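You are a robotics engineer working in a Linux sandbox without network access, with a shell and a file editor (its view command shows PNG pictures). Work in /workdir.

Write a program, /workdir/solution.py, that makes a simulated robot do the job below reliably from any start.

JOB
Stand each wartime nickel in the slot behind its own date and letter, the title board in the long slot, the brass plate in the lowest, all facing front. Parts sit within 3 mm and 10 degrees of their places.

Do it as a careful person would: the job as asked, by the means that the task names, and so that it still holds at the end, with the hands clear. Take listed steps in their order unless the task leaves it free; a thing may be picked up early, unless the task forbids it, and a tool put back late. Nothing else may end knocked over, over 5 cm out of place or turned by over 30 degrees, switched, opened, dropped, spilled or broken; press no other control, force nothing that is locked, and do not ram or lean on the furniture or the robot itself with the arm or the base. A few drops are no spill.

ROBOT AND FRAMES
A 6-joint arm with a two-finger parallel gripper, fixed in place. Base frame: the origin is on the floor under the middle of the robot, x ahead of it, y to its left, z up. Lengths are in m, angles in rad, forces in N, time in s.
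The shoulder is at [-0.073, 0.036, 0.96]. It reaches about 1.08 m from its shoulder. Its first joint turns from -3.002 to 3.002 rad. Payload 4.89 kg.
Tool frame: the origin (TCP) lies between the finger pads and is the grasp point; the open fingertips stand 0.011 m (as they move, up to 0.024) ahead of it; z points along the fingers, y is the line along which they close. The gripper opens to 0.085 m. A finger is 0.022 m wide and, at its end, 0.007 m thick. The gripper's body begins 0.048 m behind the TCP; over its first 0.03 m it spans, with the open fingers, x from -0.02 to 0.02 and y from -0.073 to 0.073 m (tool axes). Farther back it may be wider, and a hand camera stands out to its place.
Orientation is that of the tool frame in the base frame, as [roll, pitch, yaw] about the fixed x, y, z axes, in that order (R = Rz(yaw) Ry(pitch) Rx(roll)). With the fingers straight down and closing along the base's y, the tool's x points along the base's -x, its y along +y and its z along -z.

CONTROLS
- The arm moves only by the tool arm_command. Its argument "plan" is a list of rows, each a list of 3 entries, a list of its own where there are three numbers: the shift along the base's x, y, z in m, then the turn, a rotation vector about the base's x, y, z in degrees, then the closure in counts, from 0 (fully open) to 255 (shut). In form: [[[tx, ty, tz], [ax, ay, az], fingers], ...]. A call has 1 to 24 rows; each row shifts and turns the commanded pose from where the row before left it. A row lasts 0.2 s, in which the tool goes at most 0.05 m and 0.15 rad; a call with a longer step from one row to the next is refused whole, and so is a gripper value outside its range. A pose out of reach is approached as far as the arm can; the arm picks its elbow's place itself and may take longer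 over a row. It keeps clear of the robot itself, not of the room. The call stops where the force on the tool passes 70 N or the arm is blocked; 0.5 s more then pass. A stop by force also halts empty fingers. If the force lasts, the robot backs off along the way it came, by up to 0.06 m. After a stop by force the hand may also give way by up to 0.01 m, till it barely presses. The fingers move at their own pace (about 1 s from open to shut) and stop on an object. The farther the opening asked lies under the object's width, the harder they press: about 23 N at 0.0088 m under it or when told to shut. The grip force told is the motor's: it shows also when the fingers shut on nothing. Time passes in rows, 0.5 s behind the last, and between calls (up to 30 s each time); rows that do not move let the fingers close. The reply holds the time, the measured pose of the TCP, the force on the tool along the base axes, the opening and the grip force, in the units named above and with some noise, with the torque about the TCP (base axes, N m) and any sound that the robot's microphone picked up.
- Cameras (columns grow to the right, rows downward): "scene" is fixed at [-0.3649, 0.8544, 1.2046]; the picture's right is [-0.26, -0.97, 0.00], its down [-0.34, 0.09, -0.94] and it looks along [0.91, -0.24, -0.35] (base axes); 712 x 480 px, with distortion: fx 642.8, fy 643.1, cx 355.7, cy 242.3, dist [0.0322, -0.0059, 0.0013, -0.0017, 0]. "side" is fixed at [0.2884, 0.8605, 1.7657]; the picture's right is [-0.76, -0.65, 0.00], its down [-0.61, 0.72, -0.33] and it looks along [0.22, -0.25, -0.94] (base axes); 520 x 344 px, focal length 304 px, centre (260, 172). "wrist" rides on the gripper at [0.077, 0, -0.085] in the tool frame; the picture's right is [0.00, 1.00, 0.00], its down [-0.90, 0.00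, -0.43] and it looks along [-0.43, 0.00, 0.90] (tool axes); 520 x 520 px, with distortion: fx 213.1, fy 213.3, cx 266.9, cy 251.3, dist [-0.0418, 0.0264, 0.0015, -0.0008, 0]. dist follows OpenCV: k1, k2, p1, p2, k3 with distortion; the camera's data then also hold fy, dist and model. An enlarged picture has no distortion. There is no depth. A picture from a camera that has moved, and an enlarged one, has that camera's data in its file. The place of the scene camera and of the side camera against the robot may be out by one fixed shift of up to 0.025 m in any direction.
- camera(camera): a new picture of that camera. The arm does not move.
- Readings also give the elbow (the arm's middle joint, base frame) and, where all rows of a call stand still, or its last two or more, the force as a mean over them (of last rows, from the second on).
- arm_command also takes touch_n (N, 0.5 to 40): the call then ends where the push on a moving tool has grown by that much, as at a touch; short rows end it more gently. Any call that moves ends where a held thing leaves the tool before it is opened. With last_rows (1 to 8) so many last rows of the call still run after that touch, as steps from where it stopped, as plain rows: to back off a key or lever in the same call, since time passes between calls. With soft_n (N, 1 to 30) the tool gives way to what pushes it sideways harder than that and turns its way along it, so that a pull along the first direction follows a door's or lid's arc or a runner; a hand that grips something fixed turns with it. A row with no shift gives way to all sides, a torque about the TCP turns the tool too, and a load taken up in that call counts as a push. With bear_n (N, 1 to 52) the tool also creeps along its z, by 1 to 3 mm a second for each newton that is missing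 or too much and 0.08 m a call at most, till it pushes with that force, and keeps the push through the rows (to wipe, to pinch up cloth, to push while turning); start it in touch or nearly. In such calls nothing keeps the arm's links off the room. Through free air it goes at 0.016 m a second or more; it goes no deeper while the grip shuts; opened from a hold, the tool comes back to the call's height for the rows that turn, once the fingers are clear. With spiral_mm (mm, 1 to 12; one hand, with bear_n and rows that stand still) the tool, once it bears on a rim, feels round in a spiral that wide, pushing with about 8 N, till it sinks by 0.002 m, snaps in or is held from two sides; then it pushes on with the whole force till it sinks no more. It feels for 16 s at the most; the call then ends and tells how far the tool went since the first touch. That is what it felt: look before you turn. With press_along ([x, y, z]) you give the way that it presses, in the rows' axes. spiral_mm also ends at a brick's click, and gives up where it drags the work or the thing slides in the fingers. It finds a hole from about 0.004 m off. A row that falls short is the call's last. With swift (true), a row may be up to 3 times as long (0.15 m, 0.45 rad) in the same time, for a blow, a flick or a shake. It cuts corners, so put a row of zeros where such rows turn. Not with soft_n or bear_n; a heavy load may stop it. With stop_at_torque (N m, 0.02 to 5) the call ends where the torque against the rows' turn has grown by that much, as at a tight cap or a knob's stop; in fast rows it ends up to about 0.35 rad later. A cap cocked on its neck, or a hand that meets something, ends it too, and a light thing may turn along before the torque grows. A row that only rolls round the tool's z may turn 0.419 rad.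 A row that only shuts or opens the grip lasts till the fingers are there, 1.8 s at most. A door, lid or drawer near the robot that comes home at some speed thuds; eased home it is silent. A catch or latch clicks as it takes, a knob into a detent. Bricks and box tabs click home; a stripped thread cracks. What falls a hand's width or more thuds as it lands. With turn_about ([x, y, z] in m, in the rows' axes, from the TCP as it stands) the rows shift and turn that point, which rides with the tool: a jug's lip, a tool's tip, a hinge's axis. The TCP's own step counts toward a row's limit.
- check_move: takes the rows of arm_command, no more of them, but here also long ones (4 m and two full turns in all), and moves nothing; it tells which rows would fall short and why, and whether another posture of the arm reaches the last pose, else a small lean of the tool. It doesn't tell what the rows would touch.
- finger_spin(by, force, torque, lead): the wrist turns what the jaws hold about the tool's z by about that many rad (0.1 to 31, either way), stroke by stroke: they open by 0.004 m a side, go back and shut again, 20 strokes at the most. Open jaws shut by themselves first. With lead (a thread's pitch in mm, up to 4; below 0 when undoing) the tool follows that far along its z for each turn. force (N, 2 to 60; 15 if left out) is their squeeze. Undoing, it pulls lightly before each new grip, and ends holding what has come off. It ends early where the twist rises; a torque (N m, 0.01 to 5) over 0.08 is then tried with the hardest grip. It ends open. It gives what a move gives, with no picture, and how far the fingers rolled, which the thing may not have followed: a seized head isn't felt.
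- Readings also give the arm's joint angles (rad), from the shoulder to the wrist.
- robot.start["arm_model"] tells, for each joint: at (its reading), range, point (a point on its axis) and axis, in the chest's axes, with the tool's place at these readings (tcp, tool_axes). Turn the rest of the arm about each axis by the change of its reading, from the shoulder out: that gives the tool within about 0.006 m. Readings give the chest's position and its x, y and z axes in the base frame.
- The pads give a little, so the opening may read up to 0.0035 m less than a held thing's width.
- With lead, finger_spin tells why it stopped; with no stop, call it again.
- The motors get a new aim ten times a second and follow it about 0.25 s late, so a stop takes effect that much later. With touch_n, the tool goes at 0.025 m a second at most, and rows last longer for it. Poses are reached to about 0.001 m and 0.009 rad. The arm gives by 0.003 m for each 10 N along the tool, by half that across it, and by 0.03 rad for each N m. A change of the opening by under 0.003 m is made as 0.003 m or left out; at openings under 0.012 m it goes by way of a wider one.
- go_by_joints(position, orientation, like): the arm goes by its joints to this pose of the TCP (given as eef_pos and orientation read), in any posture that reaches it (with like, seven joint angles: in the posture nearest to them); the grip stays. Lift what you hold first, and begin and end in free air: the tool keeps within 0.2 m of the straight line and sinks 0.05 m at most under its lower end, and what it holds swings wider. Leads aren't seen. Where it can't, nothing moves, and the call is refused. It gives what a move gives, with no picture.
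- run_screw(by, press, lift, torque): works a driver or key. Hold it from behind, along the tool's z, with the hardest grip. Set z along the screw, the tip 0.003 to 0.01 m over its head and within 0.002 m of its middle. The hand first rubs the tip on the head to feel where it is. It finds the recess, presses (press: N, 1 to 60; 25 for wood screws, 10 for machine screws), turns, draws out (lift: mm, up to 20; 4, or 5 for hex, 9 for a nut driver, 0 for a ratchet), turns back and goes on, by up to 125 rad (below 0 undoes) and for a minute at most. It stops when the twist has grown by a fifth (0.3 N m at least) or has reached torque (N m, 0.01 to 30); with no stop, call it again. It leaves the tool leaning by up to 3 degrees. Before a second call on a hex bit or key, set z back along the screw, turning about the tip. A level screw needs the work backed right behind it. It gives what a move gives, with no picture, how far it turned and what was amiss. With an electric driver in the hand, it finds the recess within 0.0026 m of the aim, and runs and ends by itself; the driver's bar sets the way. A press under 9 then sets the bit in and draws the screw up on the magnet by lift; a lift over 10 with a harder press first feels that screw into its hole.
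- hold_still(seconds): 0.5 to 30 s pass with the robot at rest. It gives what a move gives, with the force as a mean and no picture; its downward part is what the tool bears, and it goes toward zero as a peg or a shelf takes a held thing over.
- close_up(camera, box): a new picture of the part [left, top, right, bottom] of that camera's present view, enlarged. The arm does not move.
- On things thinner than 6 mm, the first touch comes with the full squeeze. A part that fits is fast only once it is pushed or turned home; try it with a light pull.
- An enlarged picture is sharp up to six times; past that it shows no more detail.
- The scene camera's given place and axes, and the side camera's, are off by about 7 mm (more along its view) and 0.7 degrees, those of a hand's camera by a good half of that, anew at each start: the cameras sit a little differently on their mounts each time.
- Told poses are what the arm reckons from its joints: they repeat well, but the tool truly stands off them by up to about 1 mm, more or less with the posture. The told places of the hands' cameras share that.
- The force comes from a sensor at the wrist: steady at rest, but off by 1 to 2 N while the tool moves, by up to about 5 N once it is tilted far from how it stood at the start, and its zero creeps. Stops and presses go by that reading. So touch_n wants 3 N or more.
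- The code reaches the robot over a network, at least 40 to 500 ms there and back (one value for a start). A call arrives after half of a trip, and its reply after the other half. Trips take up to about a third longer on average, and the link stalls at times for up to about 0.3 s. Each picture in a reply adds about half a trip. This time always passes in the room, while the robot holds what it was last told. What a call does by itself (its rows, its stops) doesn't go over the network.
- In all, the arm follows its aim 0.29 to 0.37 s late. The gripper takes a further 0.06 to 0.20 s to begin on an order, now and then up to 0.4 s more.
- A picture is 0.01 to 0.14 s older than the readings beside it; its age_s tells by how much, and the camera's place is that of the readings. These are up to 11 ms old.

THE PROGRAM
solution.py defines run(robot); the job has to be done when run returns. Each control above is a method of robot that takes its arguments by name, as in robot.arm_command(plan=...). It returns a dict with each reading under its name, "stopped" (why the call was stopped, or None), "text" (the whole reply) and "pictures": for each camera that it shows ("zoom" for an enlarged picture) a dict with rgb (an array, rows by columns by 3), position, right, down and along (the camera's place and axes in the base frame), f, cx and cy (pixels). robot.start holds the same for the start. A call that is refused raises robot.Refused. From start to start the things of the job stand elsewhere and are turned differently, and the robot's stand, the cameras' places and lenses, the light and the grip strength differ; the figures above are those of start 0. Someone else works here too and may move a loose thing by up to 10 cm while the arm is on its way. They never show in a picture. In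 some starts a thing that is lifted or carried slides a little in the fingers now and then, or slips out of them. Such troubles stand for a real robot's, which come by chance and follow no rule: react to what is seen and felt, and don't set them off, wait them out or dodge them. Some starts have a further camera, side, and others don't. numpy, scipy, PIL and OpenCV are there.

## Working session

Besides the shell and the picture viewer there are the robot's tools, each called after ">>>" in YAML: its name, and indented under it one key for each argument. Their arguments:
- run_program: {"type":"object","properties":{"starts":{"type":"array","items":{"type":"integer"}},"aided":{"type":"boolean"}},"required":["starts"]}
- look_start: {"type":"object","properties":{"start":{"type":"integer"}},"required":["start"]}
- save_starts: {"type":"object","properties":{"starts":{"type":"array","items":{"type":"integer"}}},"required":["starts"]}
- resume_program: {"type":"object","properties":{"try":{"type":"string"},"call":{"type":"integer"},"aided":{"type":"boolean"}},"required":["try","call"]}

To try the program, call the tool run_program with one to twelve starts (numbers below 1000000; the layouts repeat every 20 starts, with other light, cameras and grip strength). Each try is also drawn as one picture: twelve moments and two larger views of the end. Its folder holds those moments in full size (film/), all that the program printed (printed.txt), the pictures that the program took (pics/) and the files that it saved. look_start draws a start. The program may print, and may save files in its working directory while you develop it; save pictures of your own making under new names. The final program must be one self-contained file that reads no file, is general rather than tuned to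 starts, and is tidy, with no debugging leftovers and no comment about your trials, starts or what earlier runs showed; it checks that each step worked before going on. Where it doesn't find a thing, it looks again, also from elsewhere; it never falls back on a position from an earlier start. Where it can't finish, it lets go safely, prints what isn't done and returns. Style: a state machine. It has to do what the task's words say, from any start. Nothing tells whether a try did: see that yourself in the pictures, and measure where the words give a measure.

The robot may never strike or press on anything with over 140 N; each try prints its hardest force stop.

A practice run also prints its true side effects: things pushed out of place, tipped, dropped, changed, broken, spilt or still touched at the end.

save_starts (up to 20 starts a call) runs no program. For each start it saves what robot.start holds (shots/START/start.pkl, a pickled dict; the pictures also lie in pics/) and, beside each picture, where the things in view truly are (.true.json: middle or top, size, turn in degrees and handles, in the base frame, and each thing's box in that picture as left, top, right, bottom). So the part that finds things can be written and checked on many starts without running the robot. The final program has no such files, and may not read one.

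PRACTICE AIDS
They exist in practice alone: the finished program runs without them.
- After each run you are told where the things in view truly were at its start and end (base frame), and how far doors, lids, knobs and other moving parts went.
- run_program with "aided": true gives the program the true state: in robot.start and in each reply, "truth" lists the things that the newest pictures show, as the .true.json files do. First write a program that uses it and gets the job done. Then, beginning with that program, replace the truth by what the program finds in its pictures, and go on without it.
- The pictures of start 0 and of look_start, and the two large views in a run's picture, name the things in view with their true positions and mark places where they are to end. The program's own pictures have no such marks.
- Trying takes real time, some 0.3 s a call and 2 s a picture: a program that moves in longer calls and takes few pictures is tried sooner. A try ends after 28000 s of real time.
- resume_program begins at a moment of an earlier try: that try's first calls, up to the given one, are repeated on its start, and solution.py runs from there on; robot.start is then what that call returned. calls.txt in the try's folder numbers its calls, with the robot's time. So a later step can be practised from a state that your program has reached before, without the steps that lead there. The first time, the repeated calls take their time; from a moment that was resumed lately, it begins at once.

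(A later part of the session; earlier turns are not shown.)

View /workdir/s600a.png

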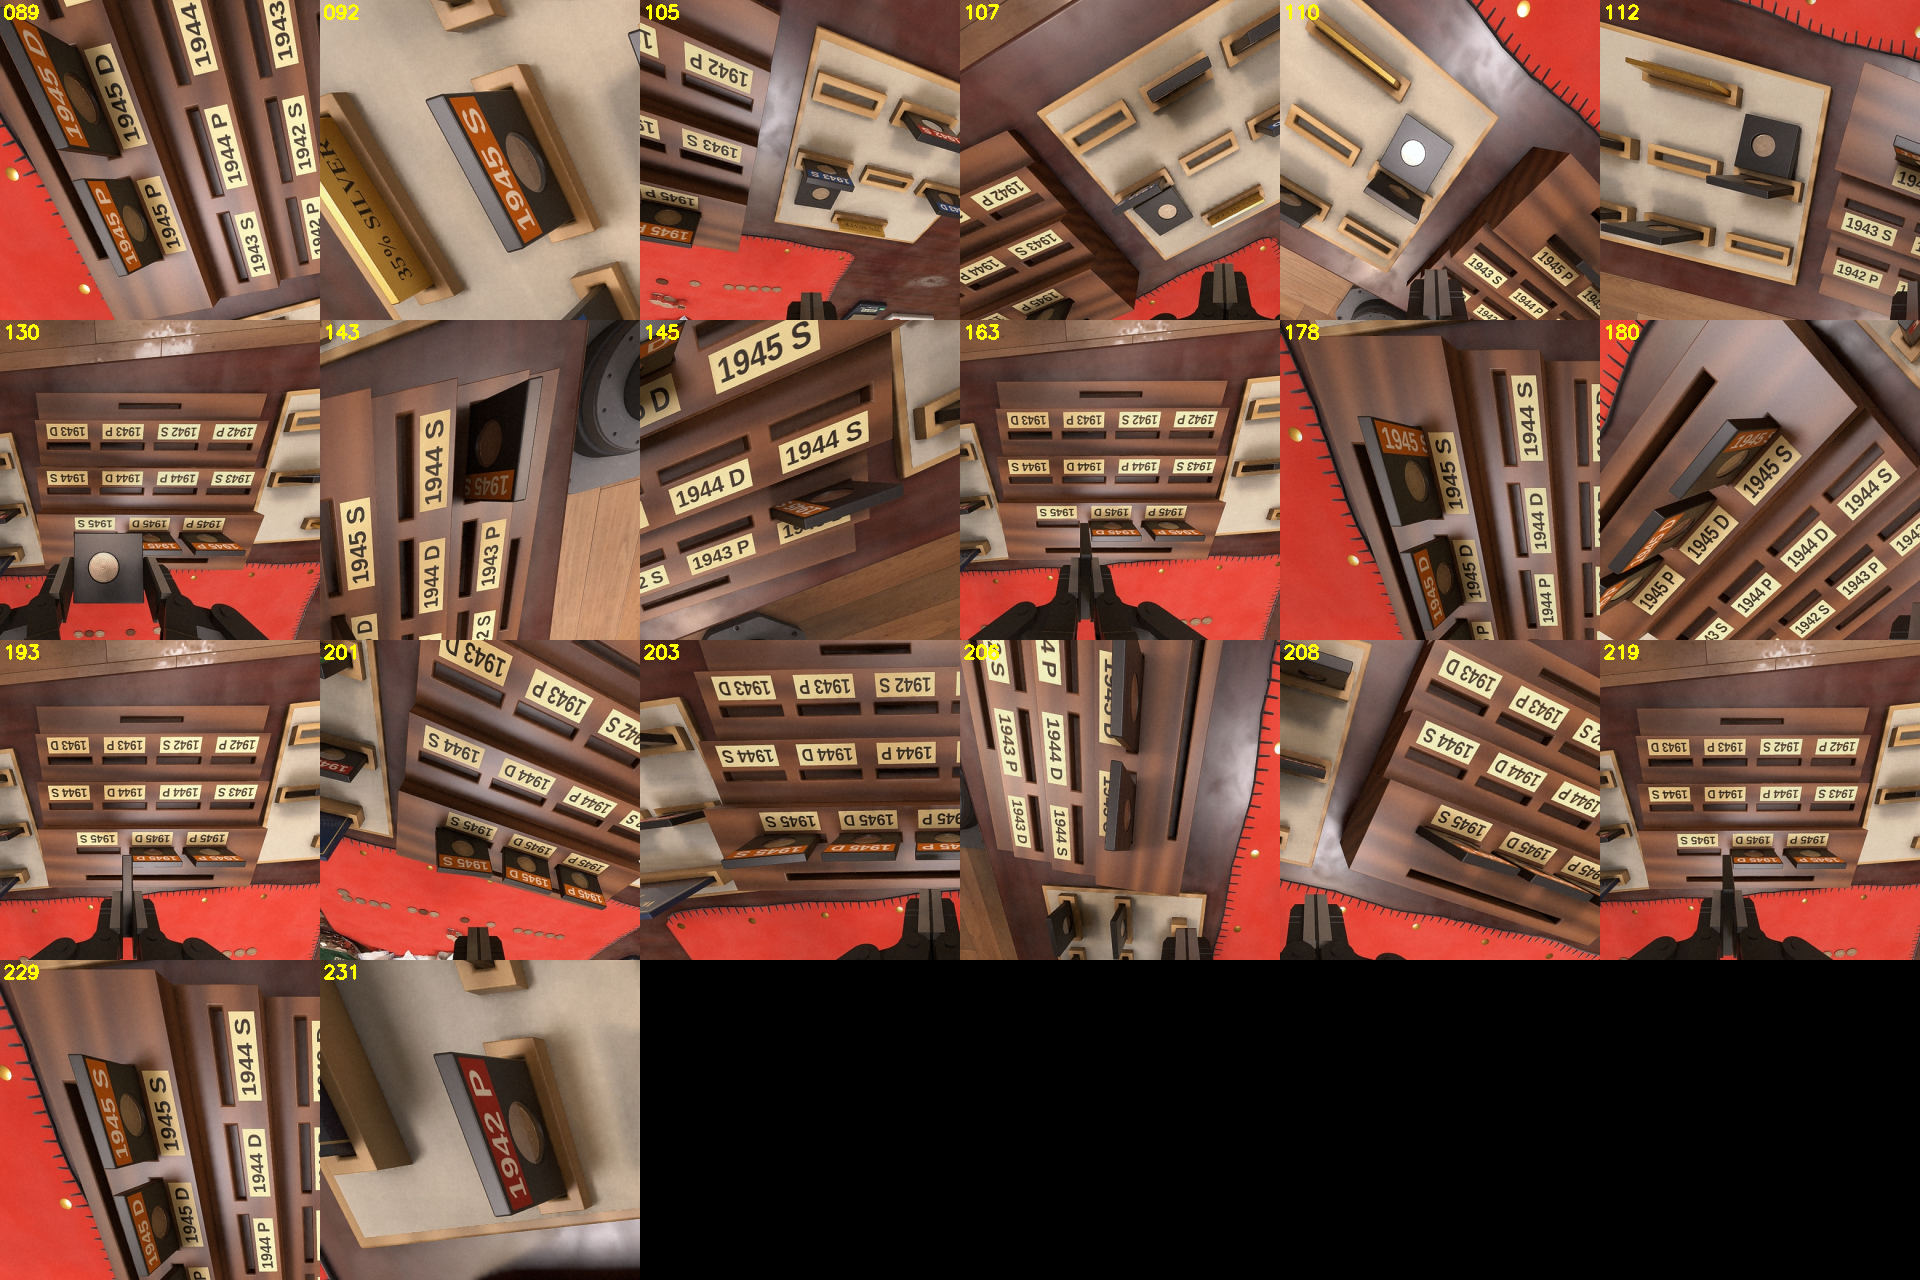

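View /workdir/s600b.png

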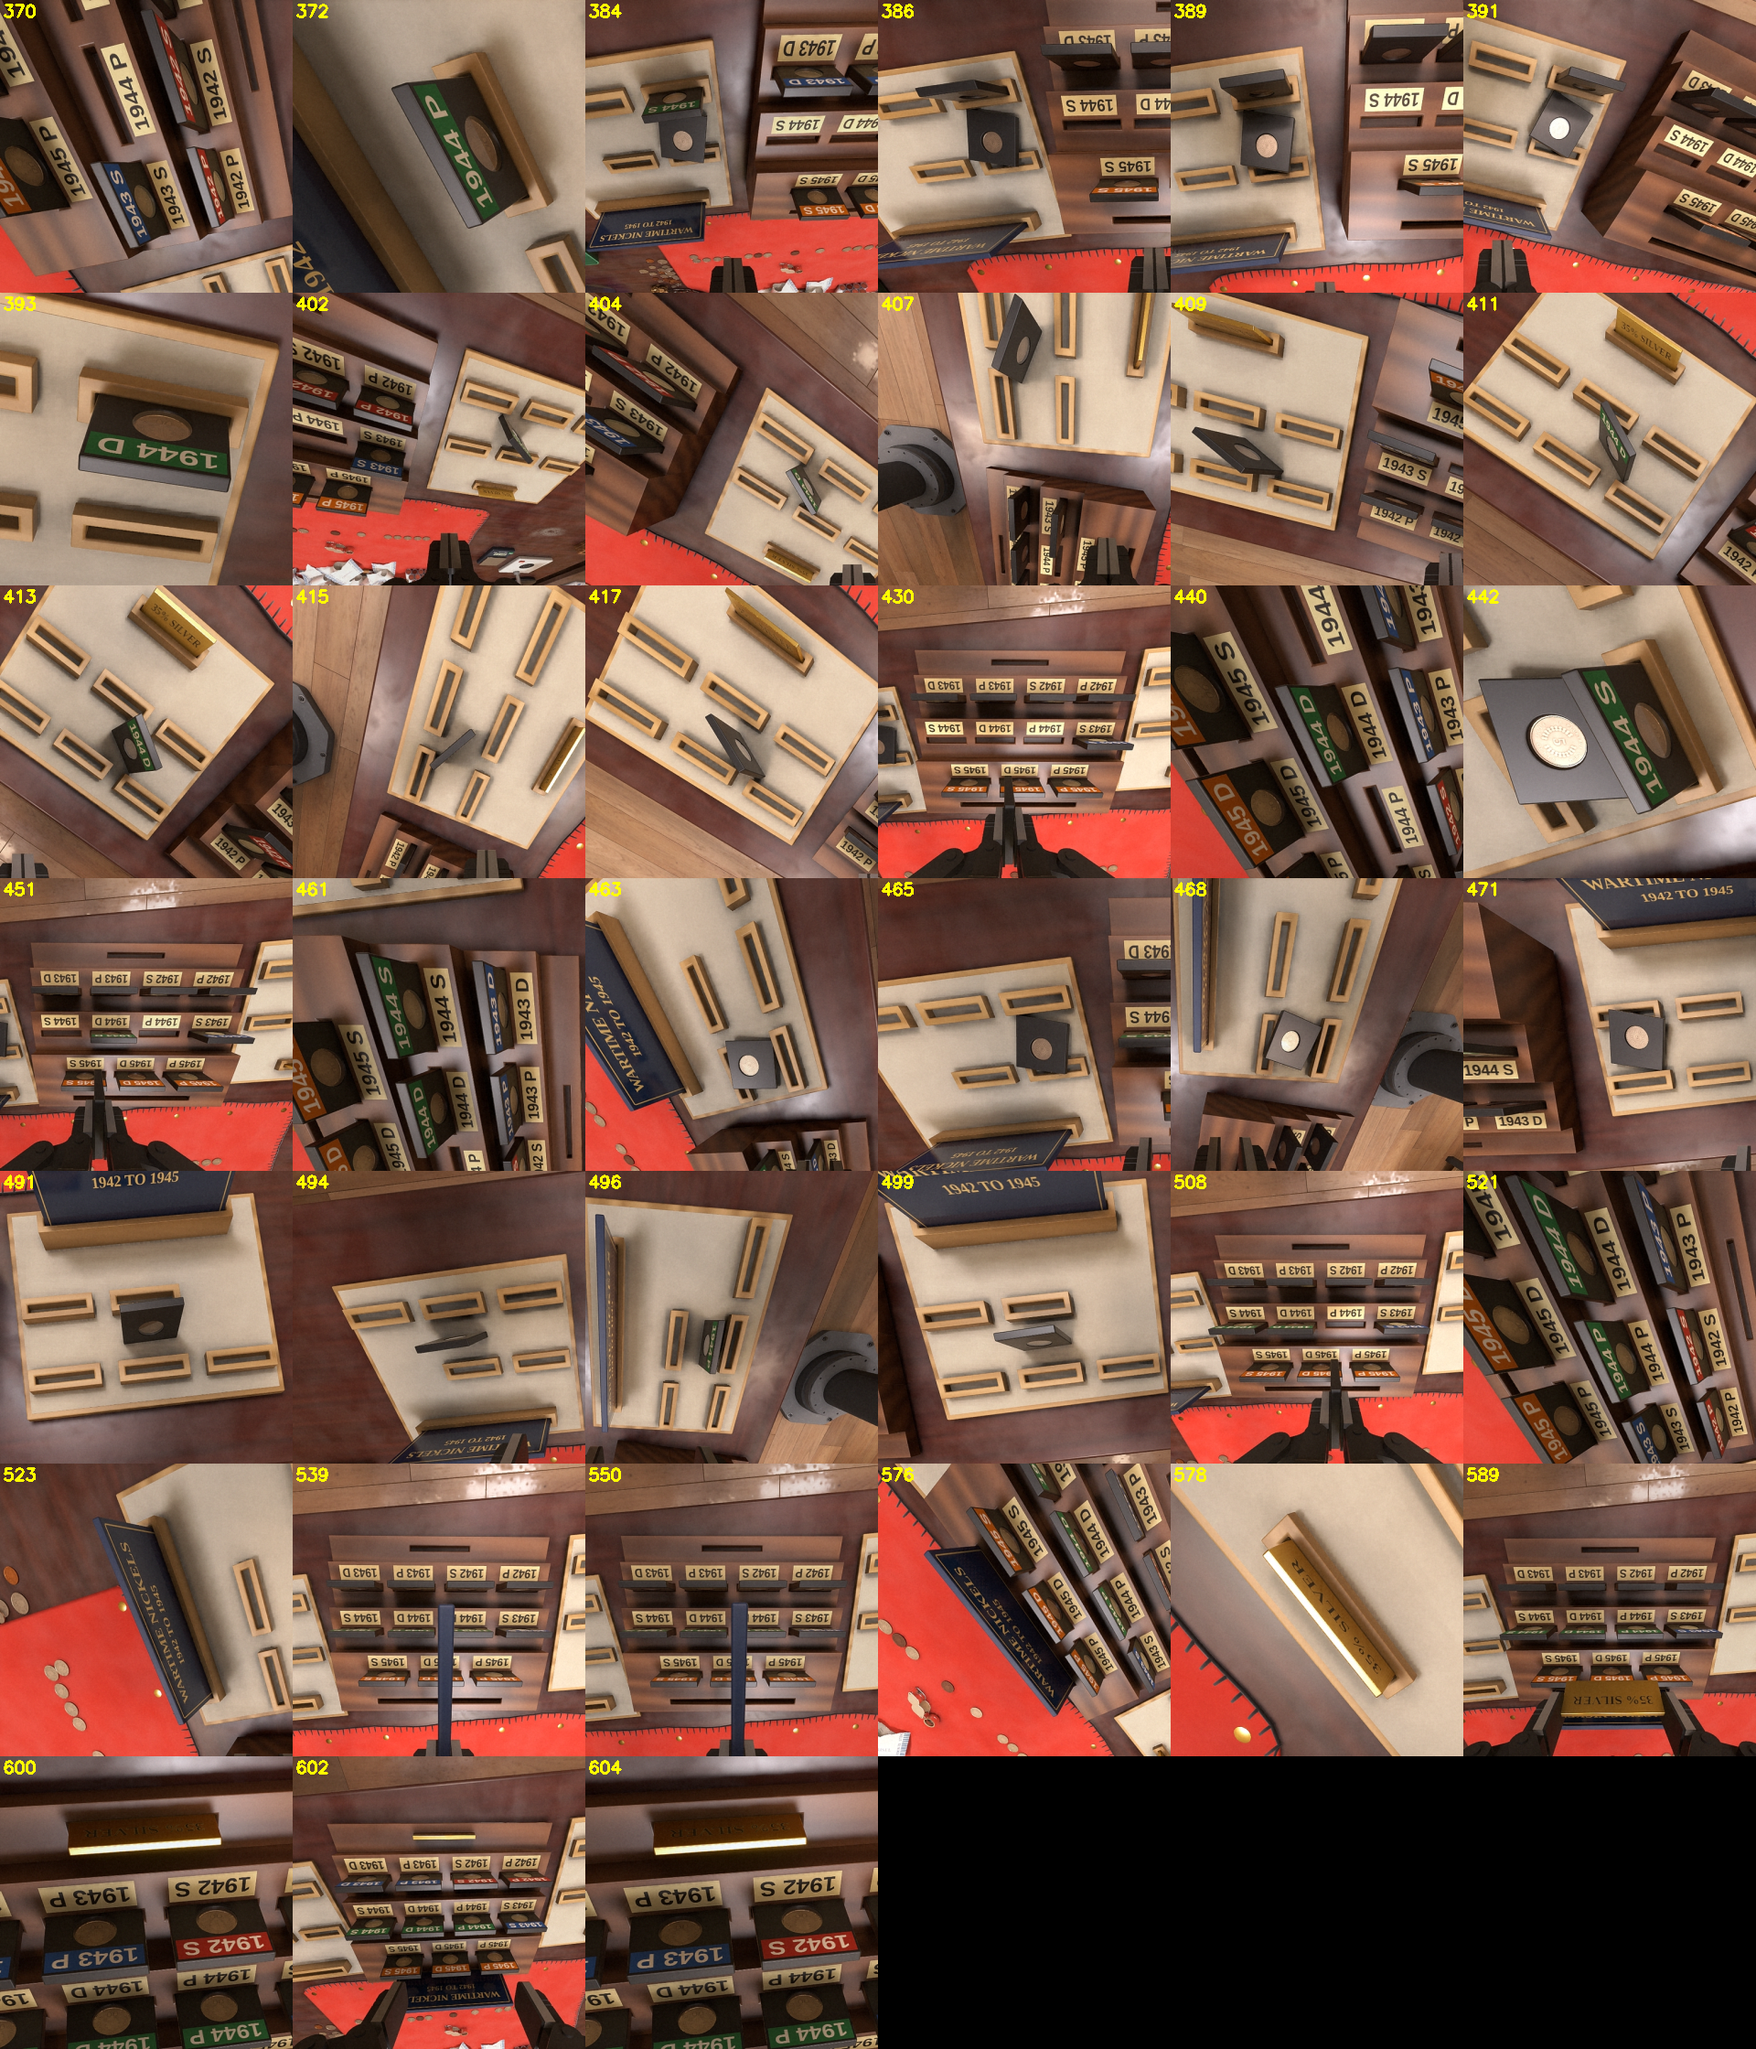

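View /workdir/s610a.png

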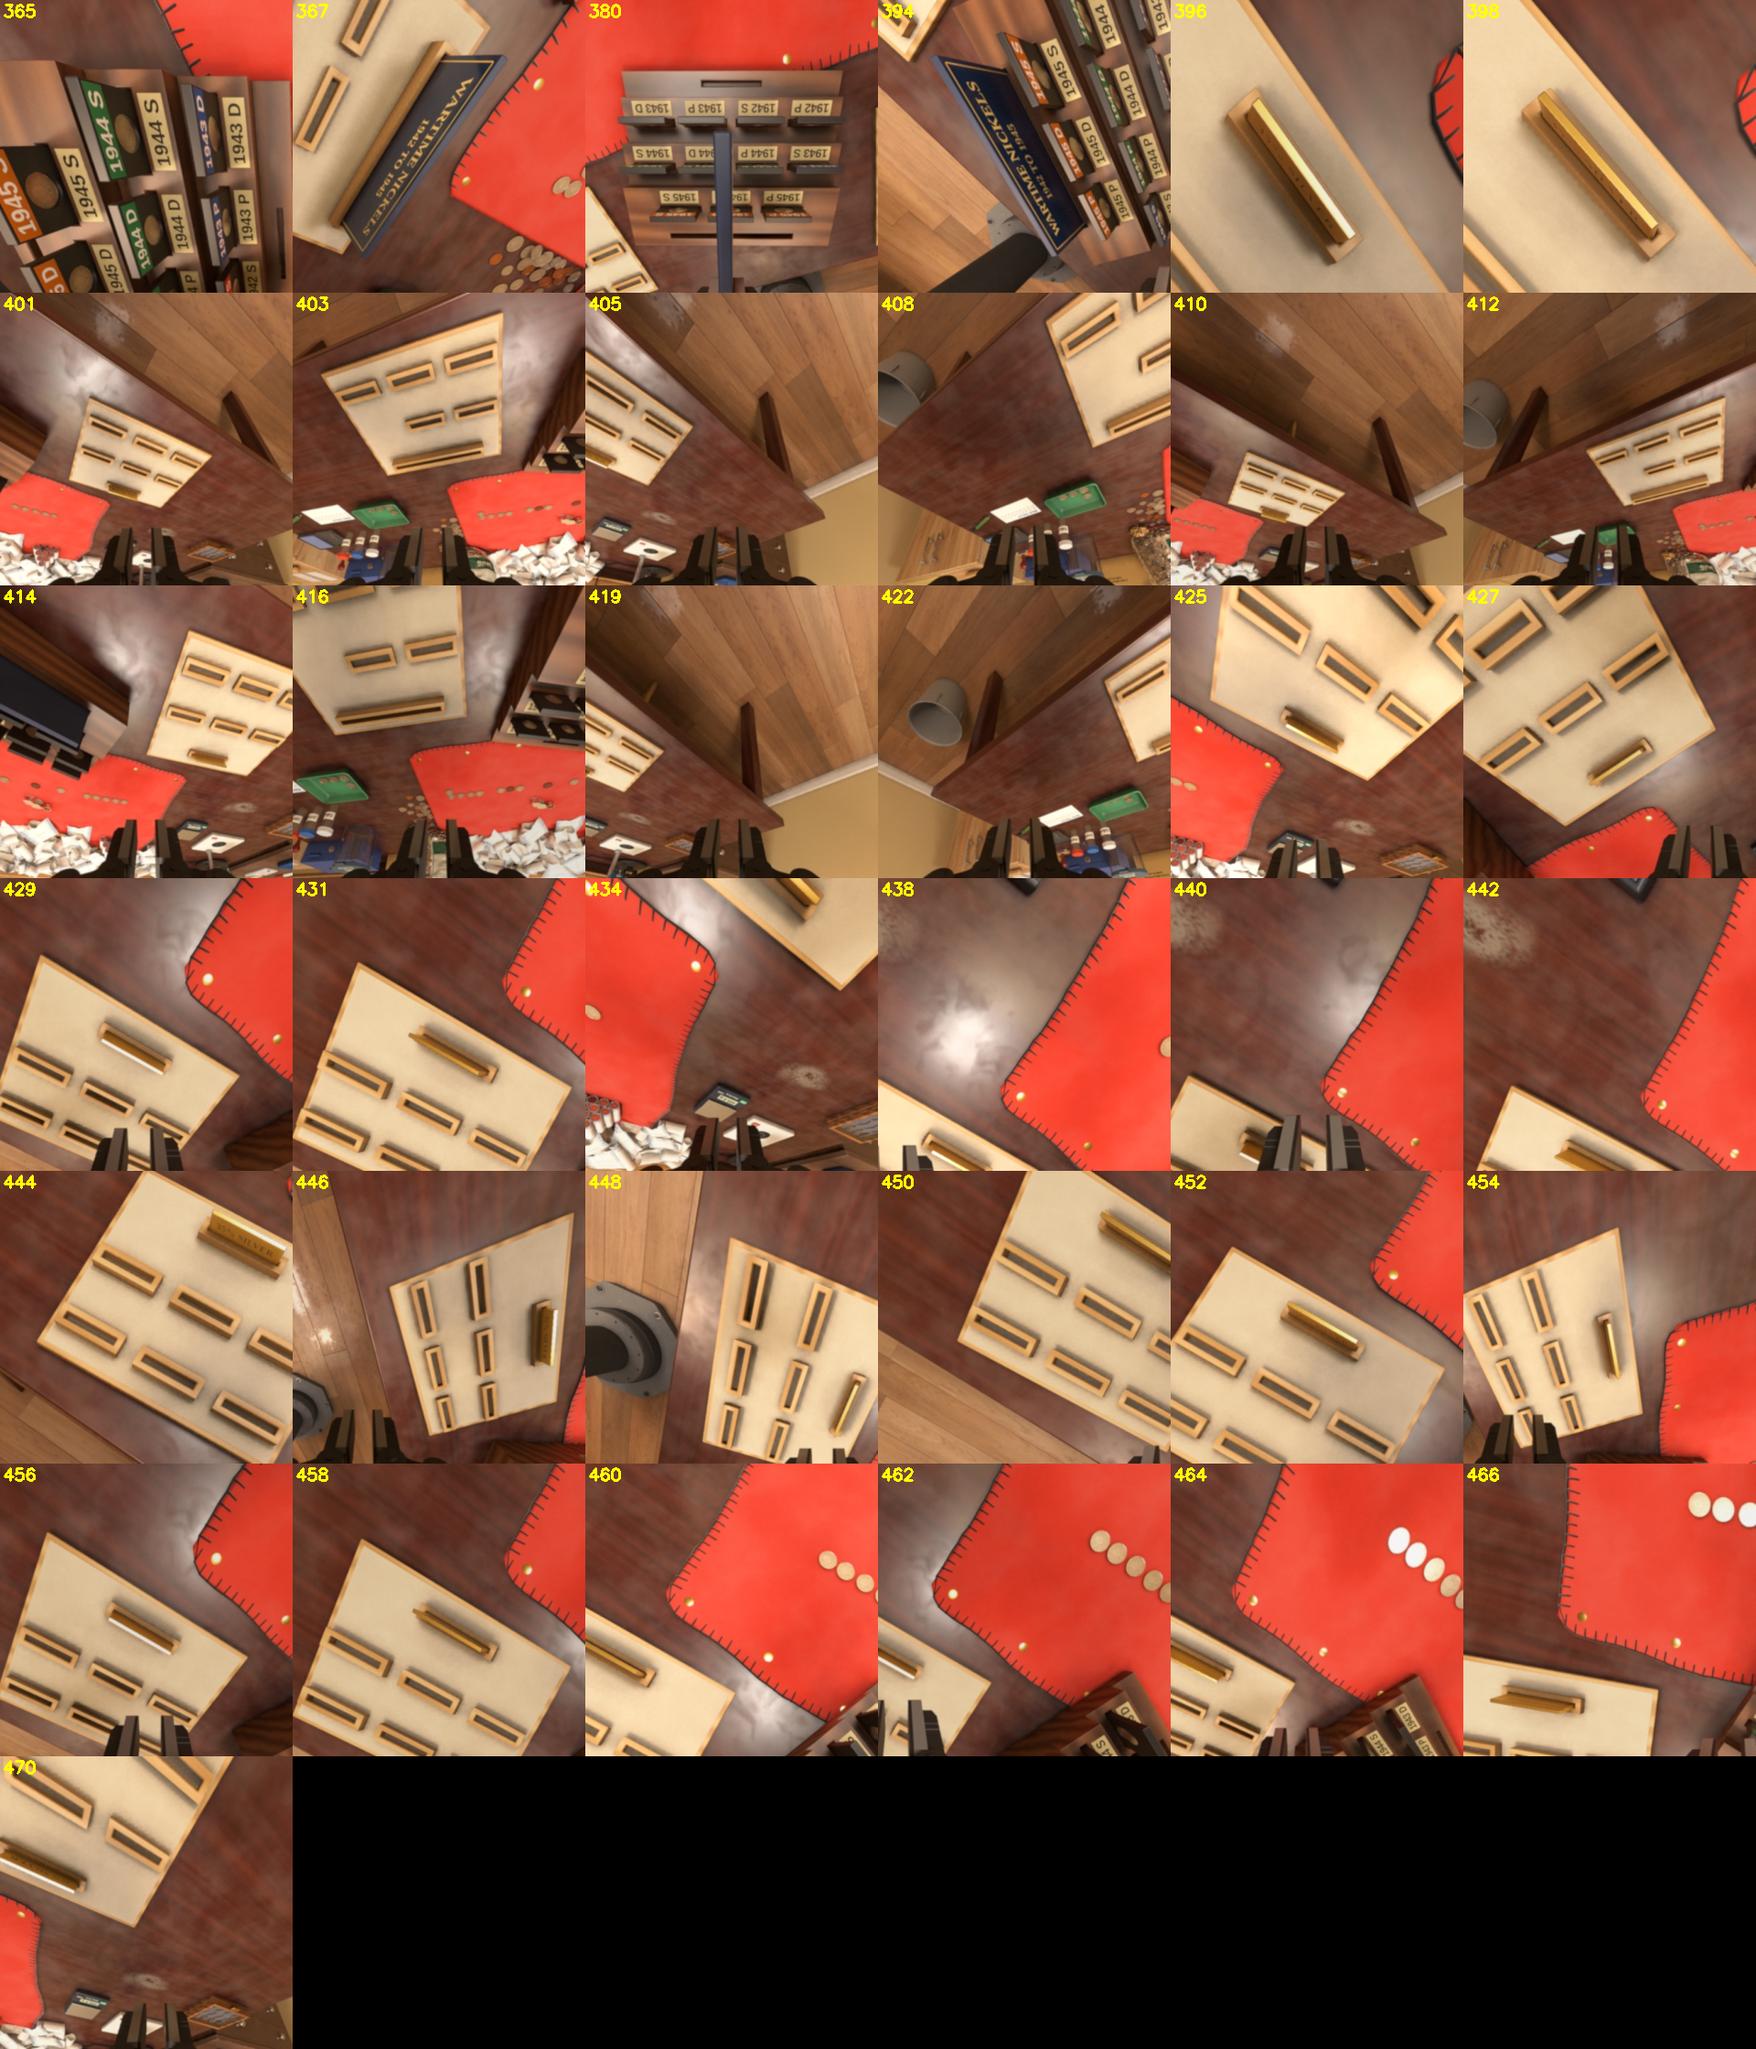

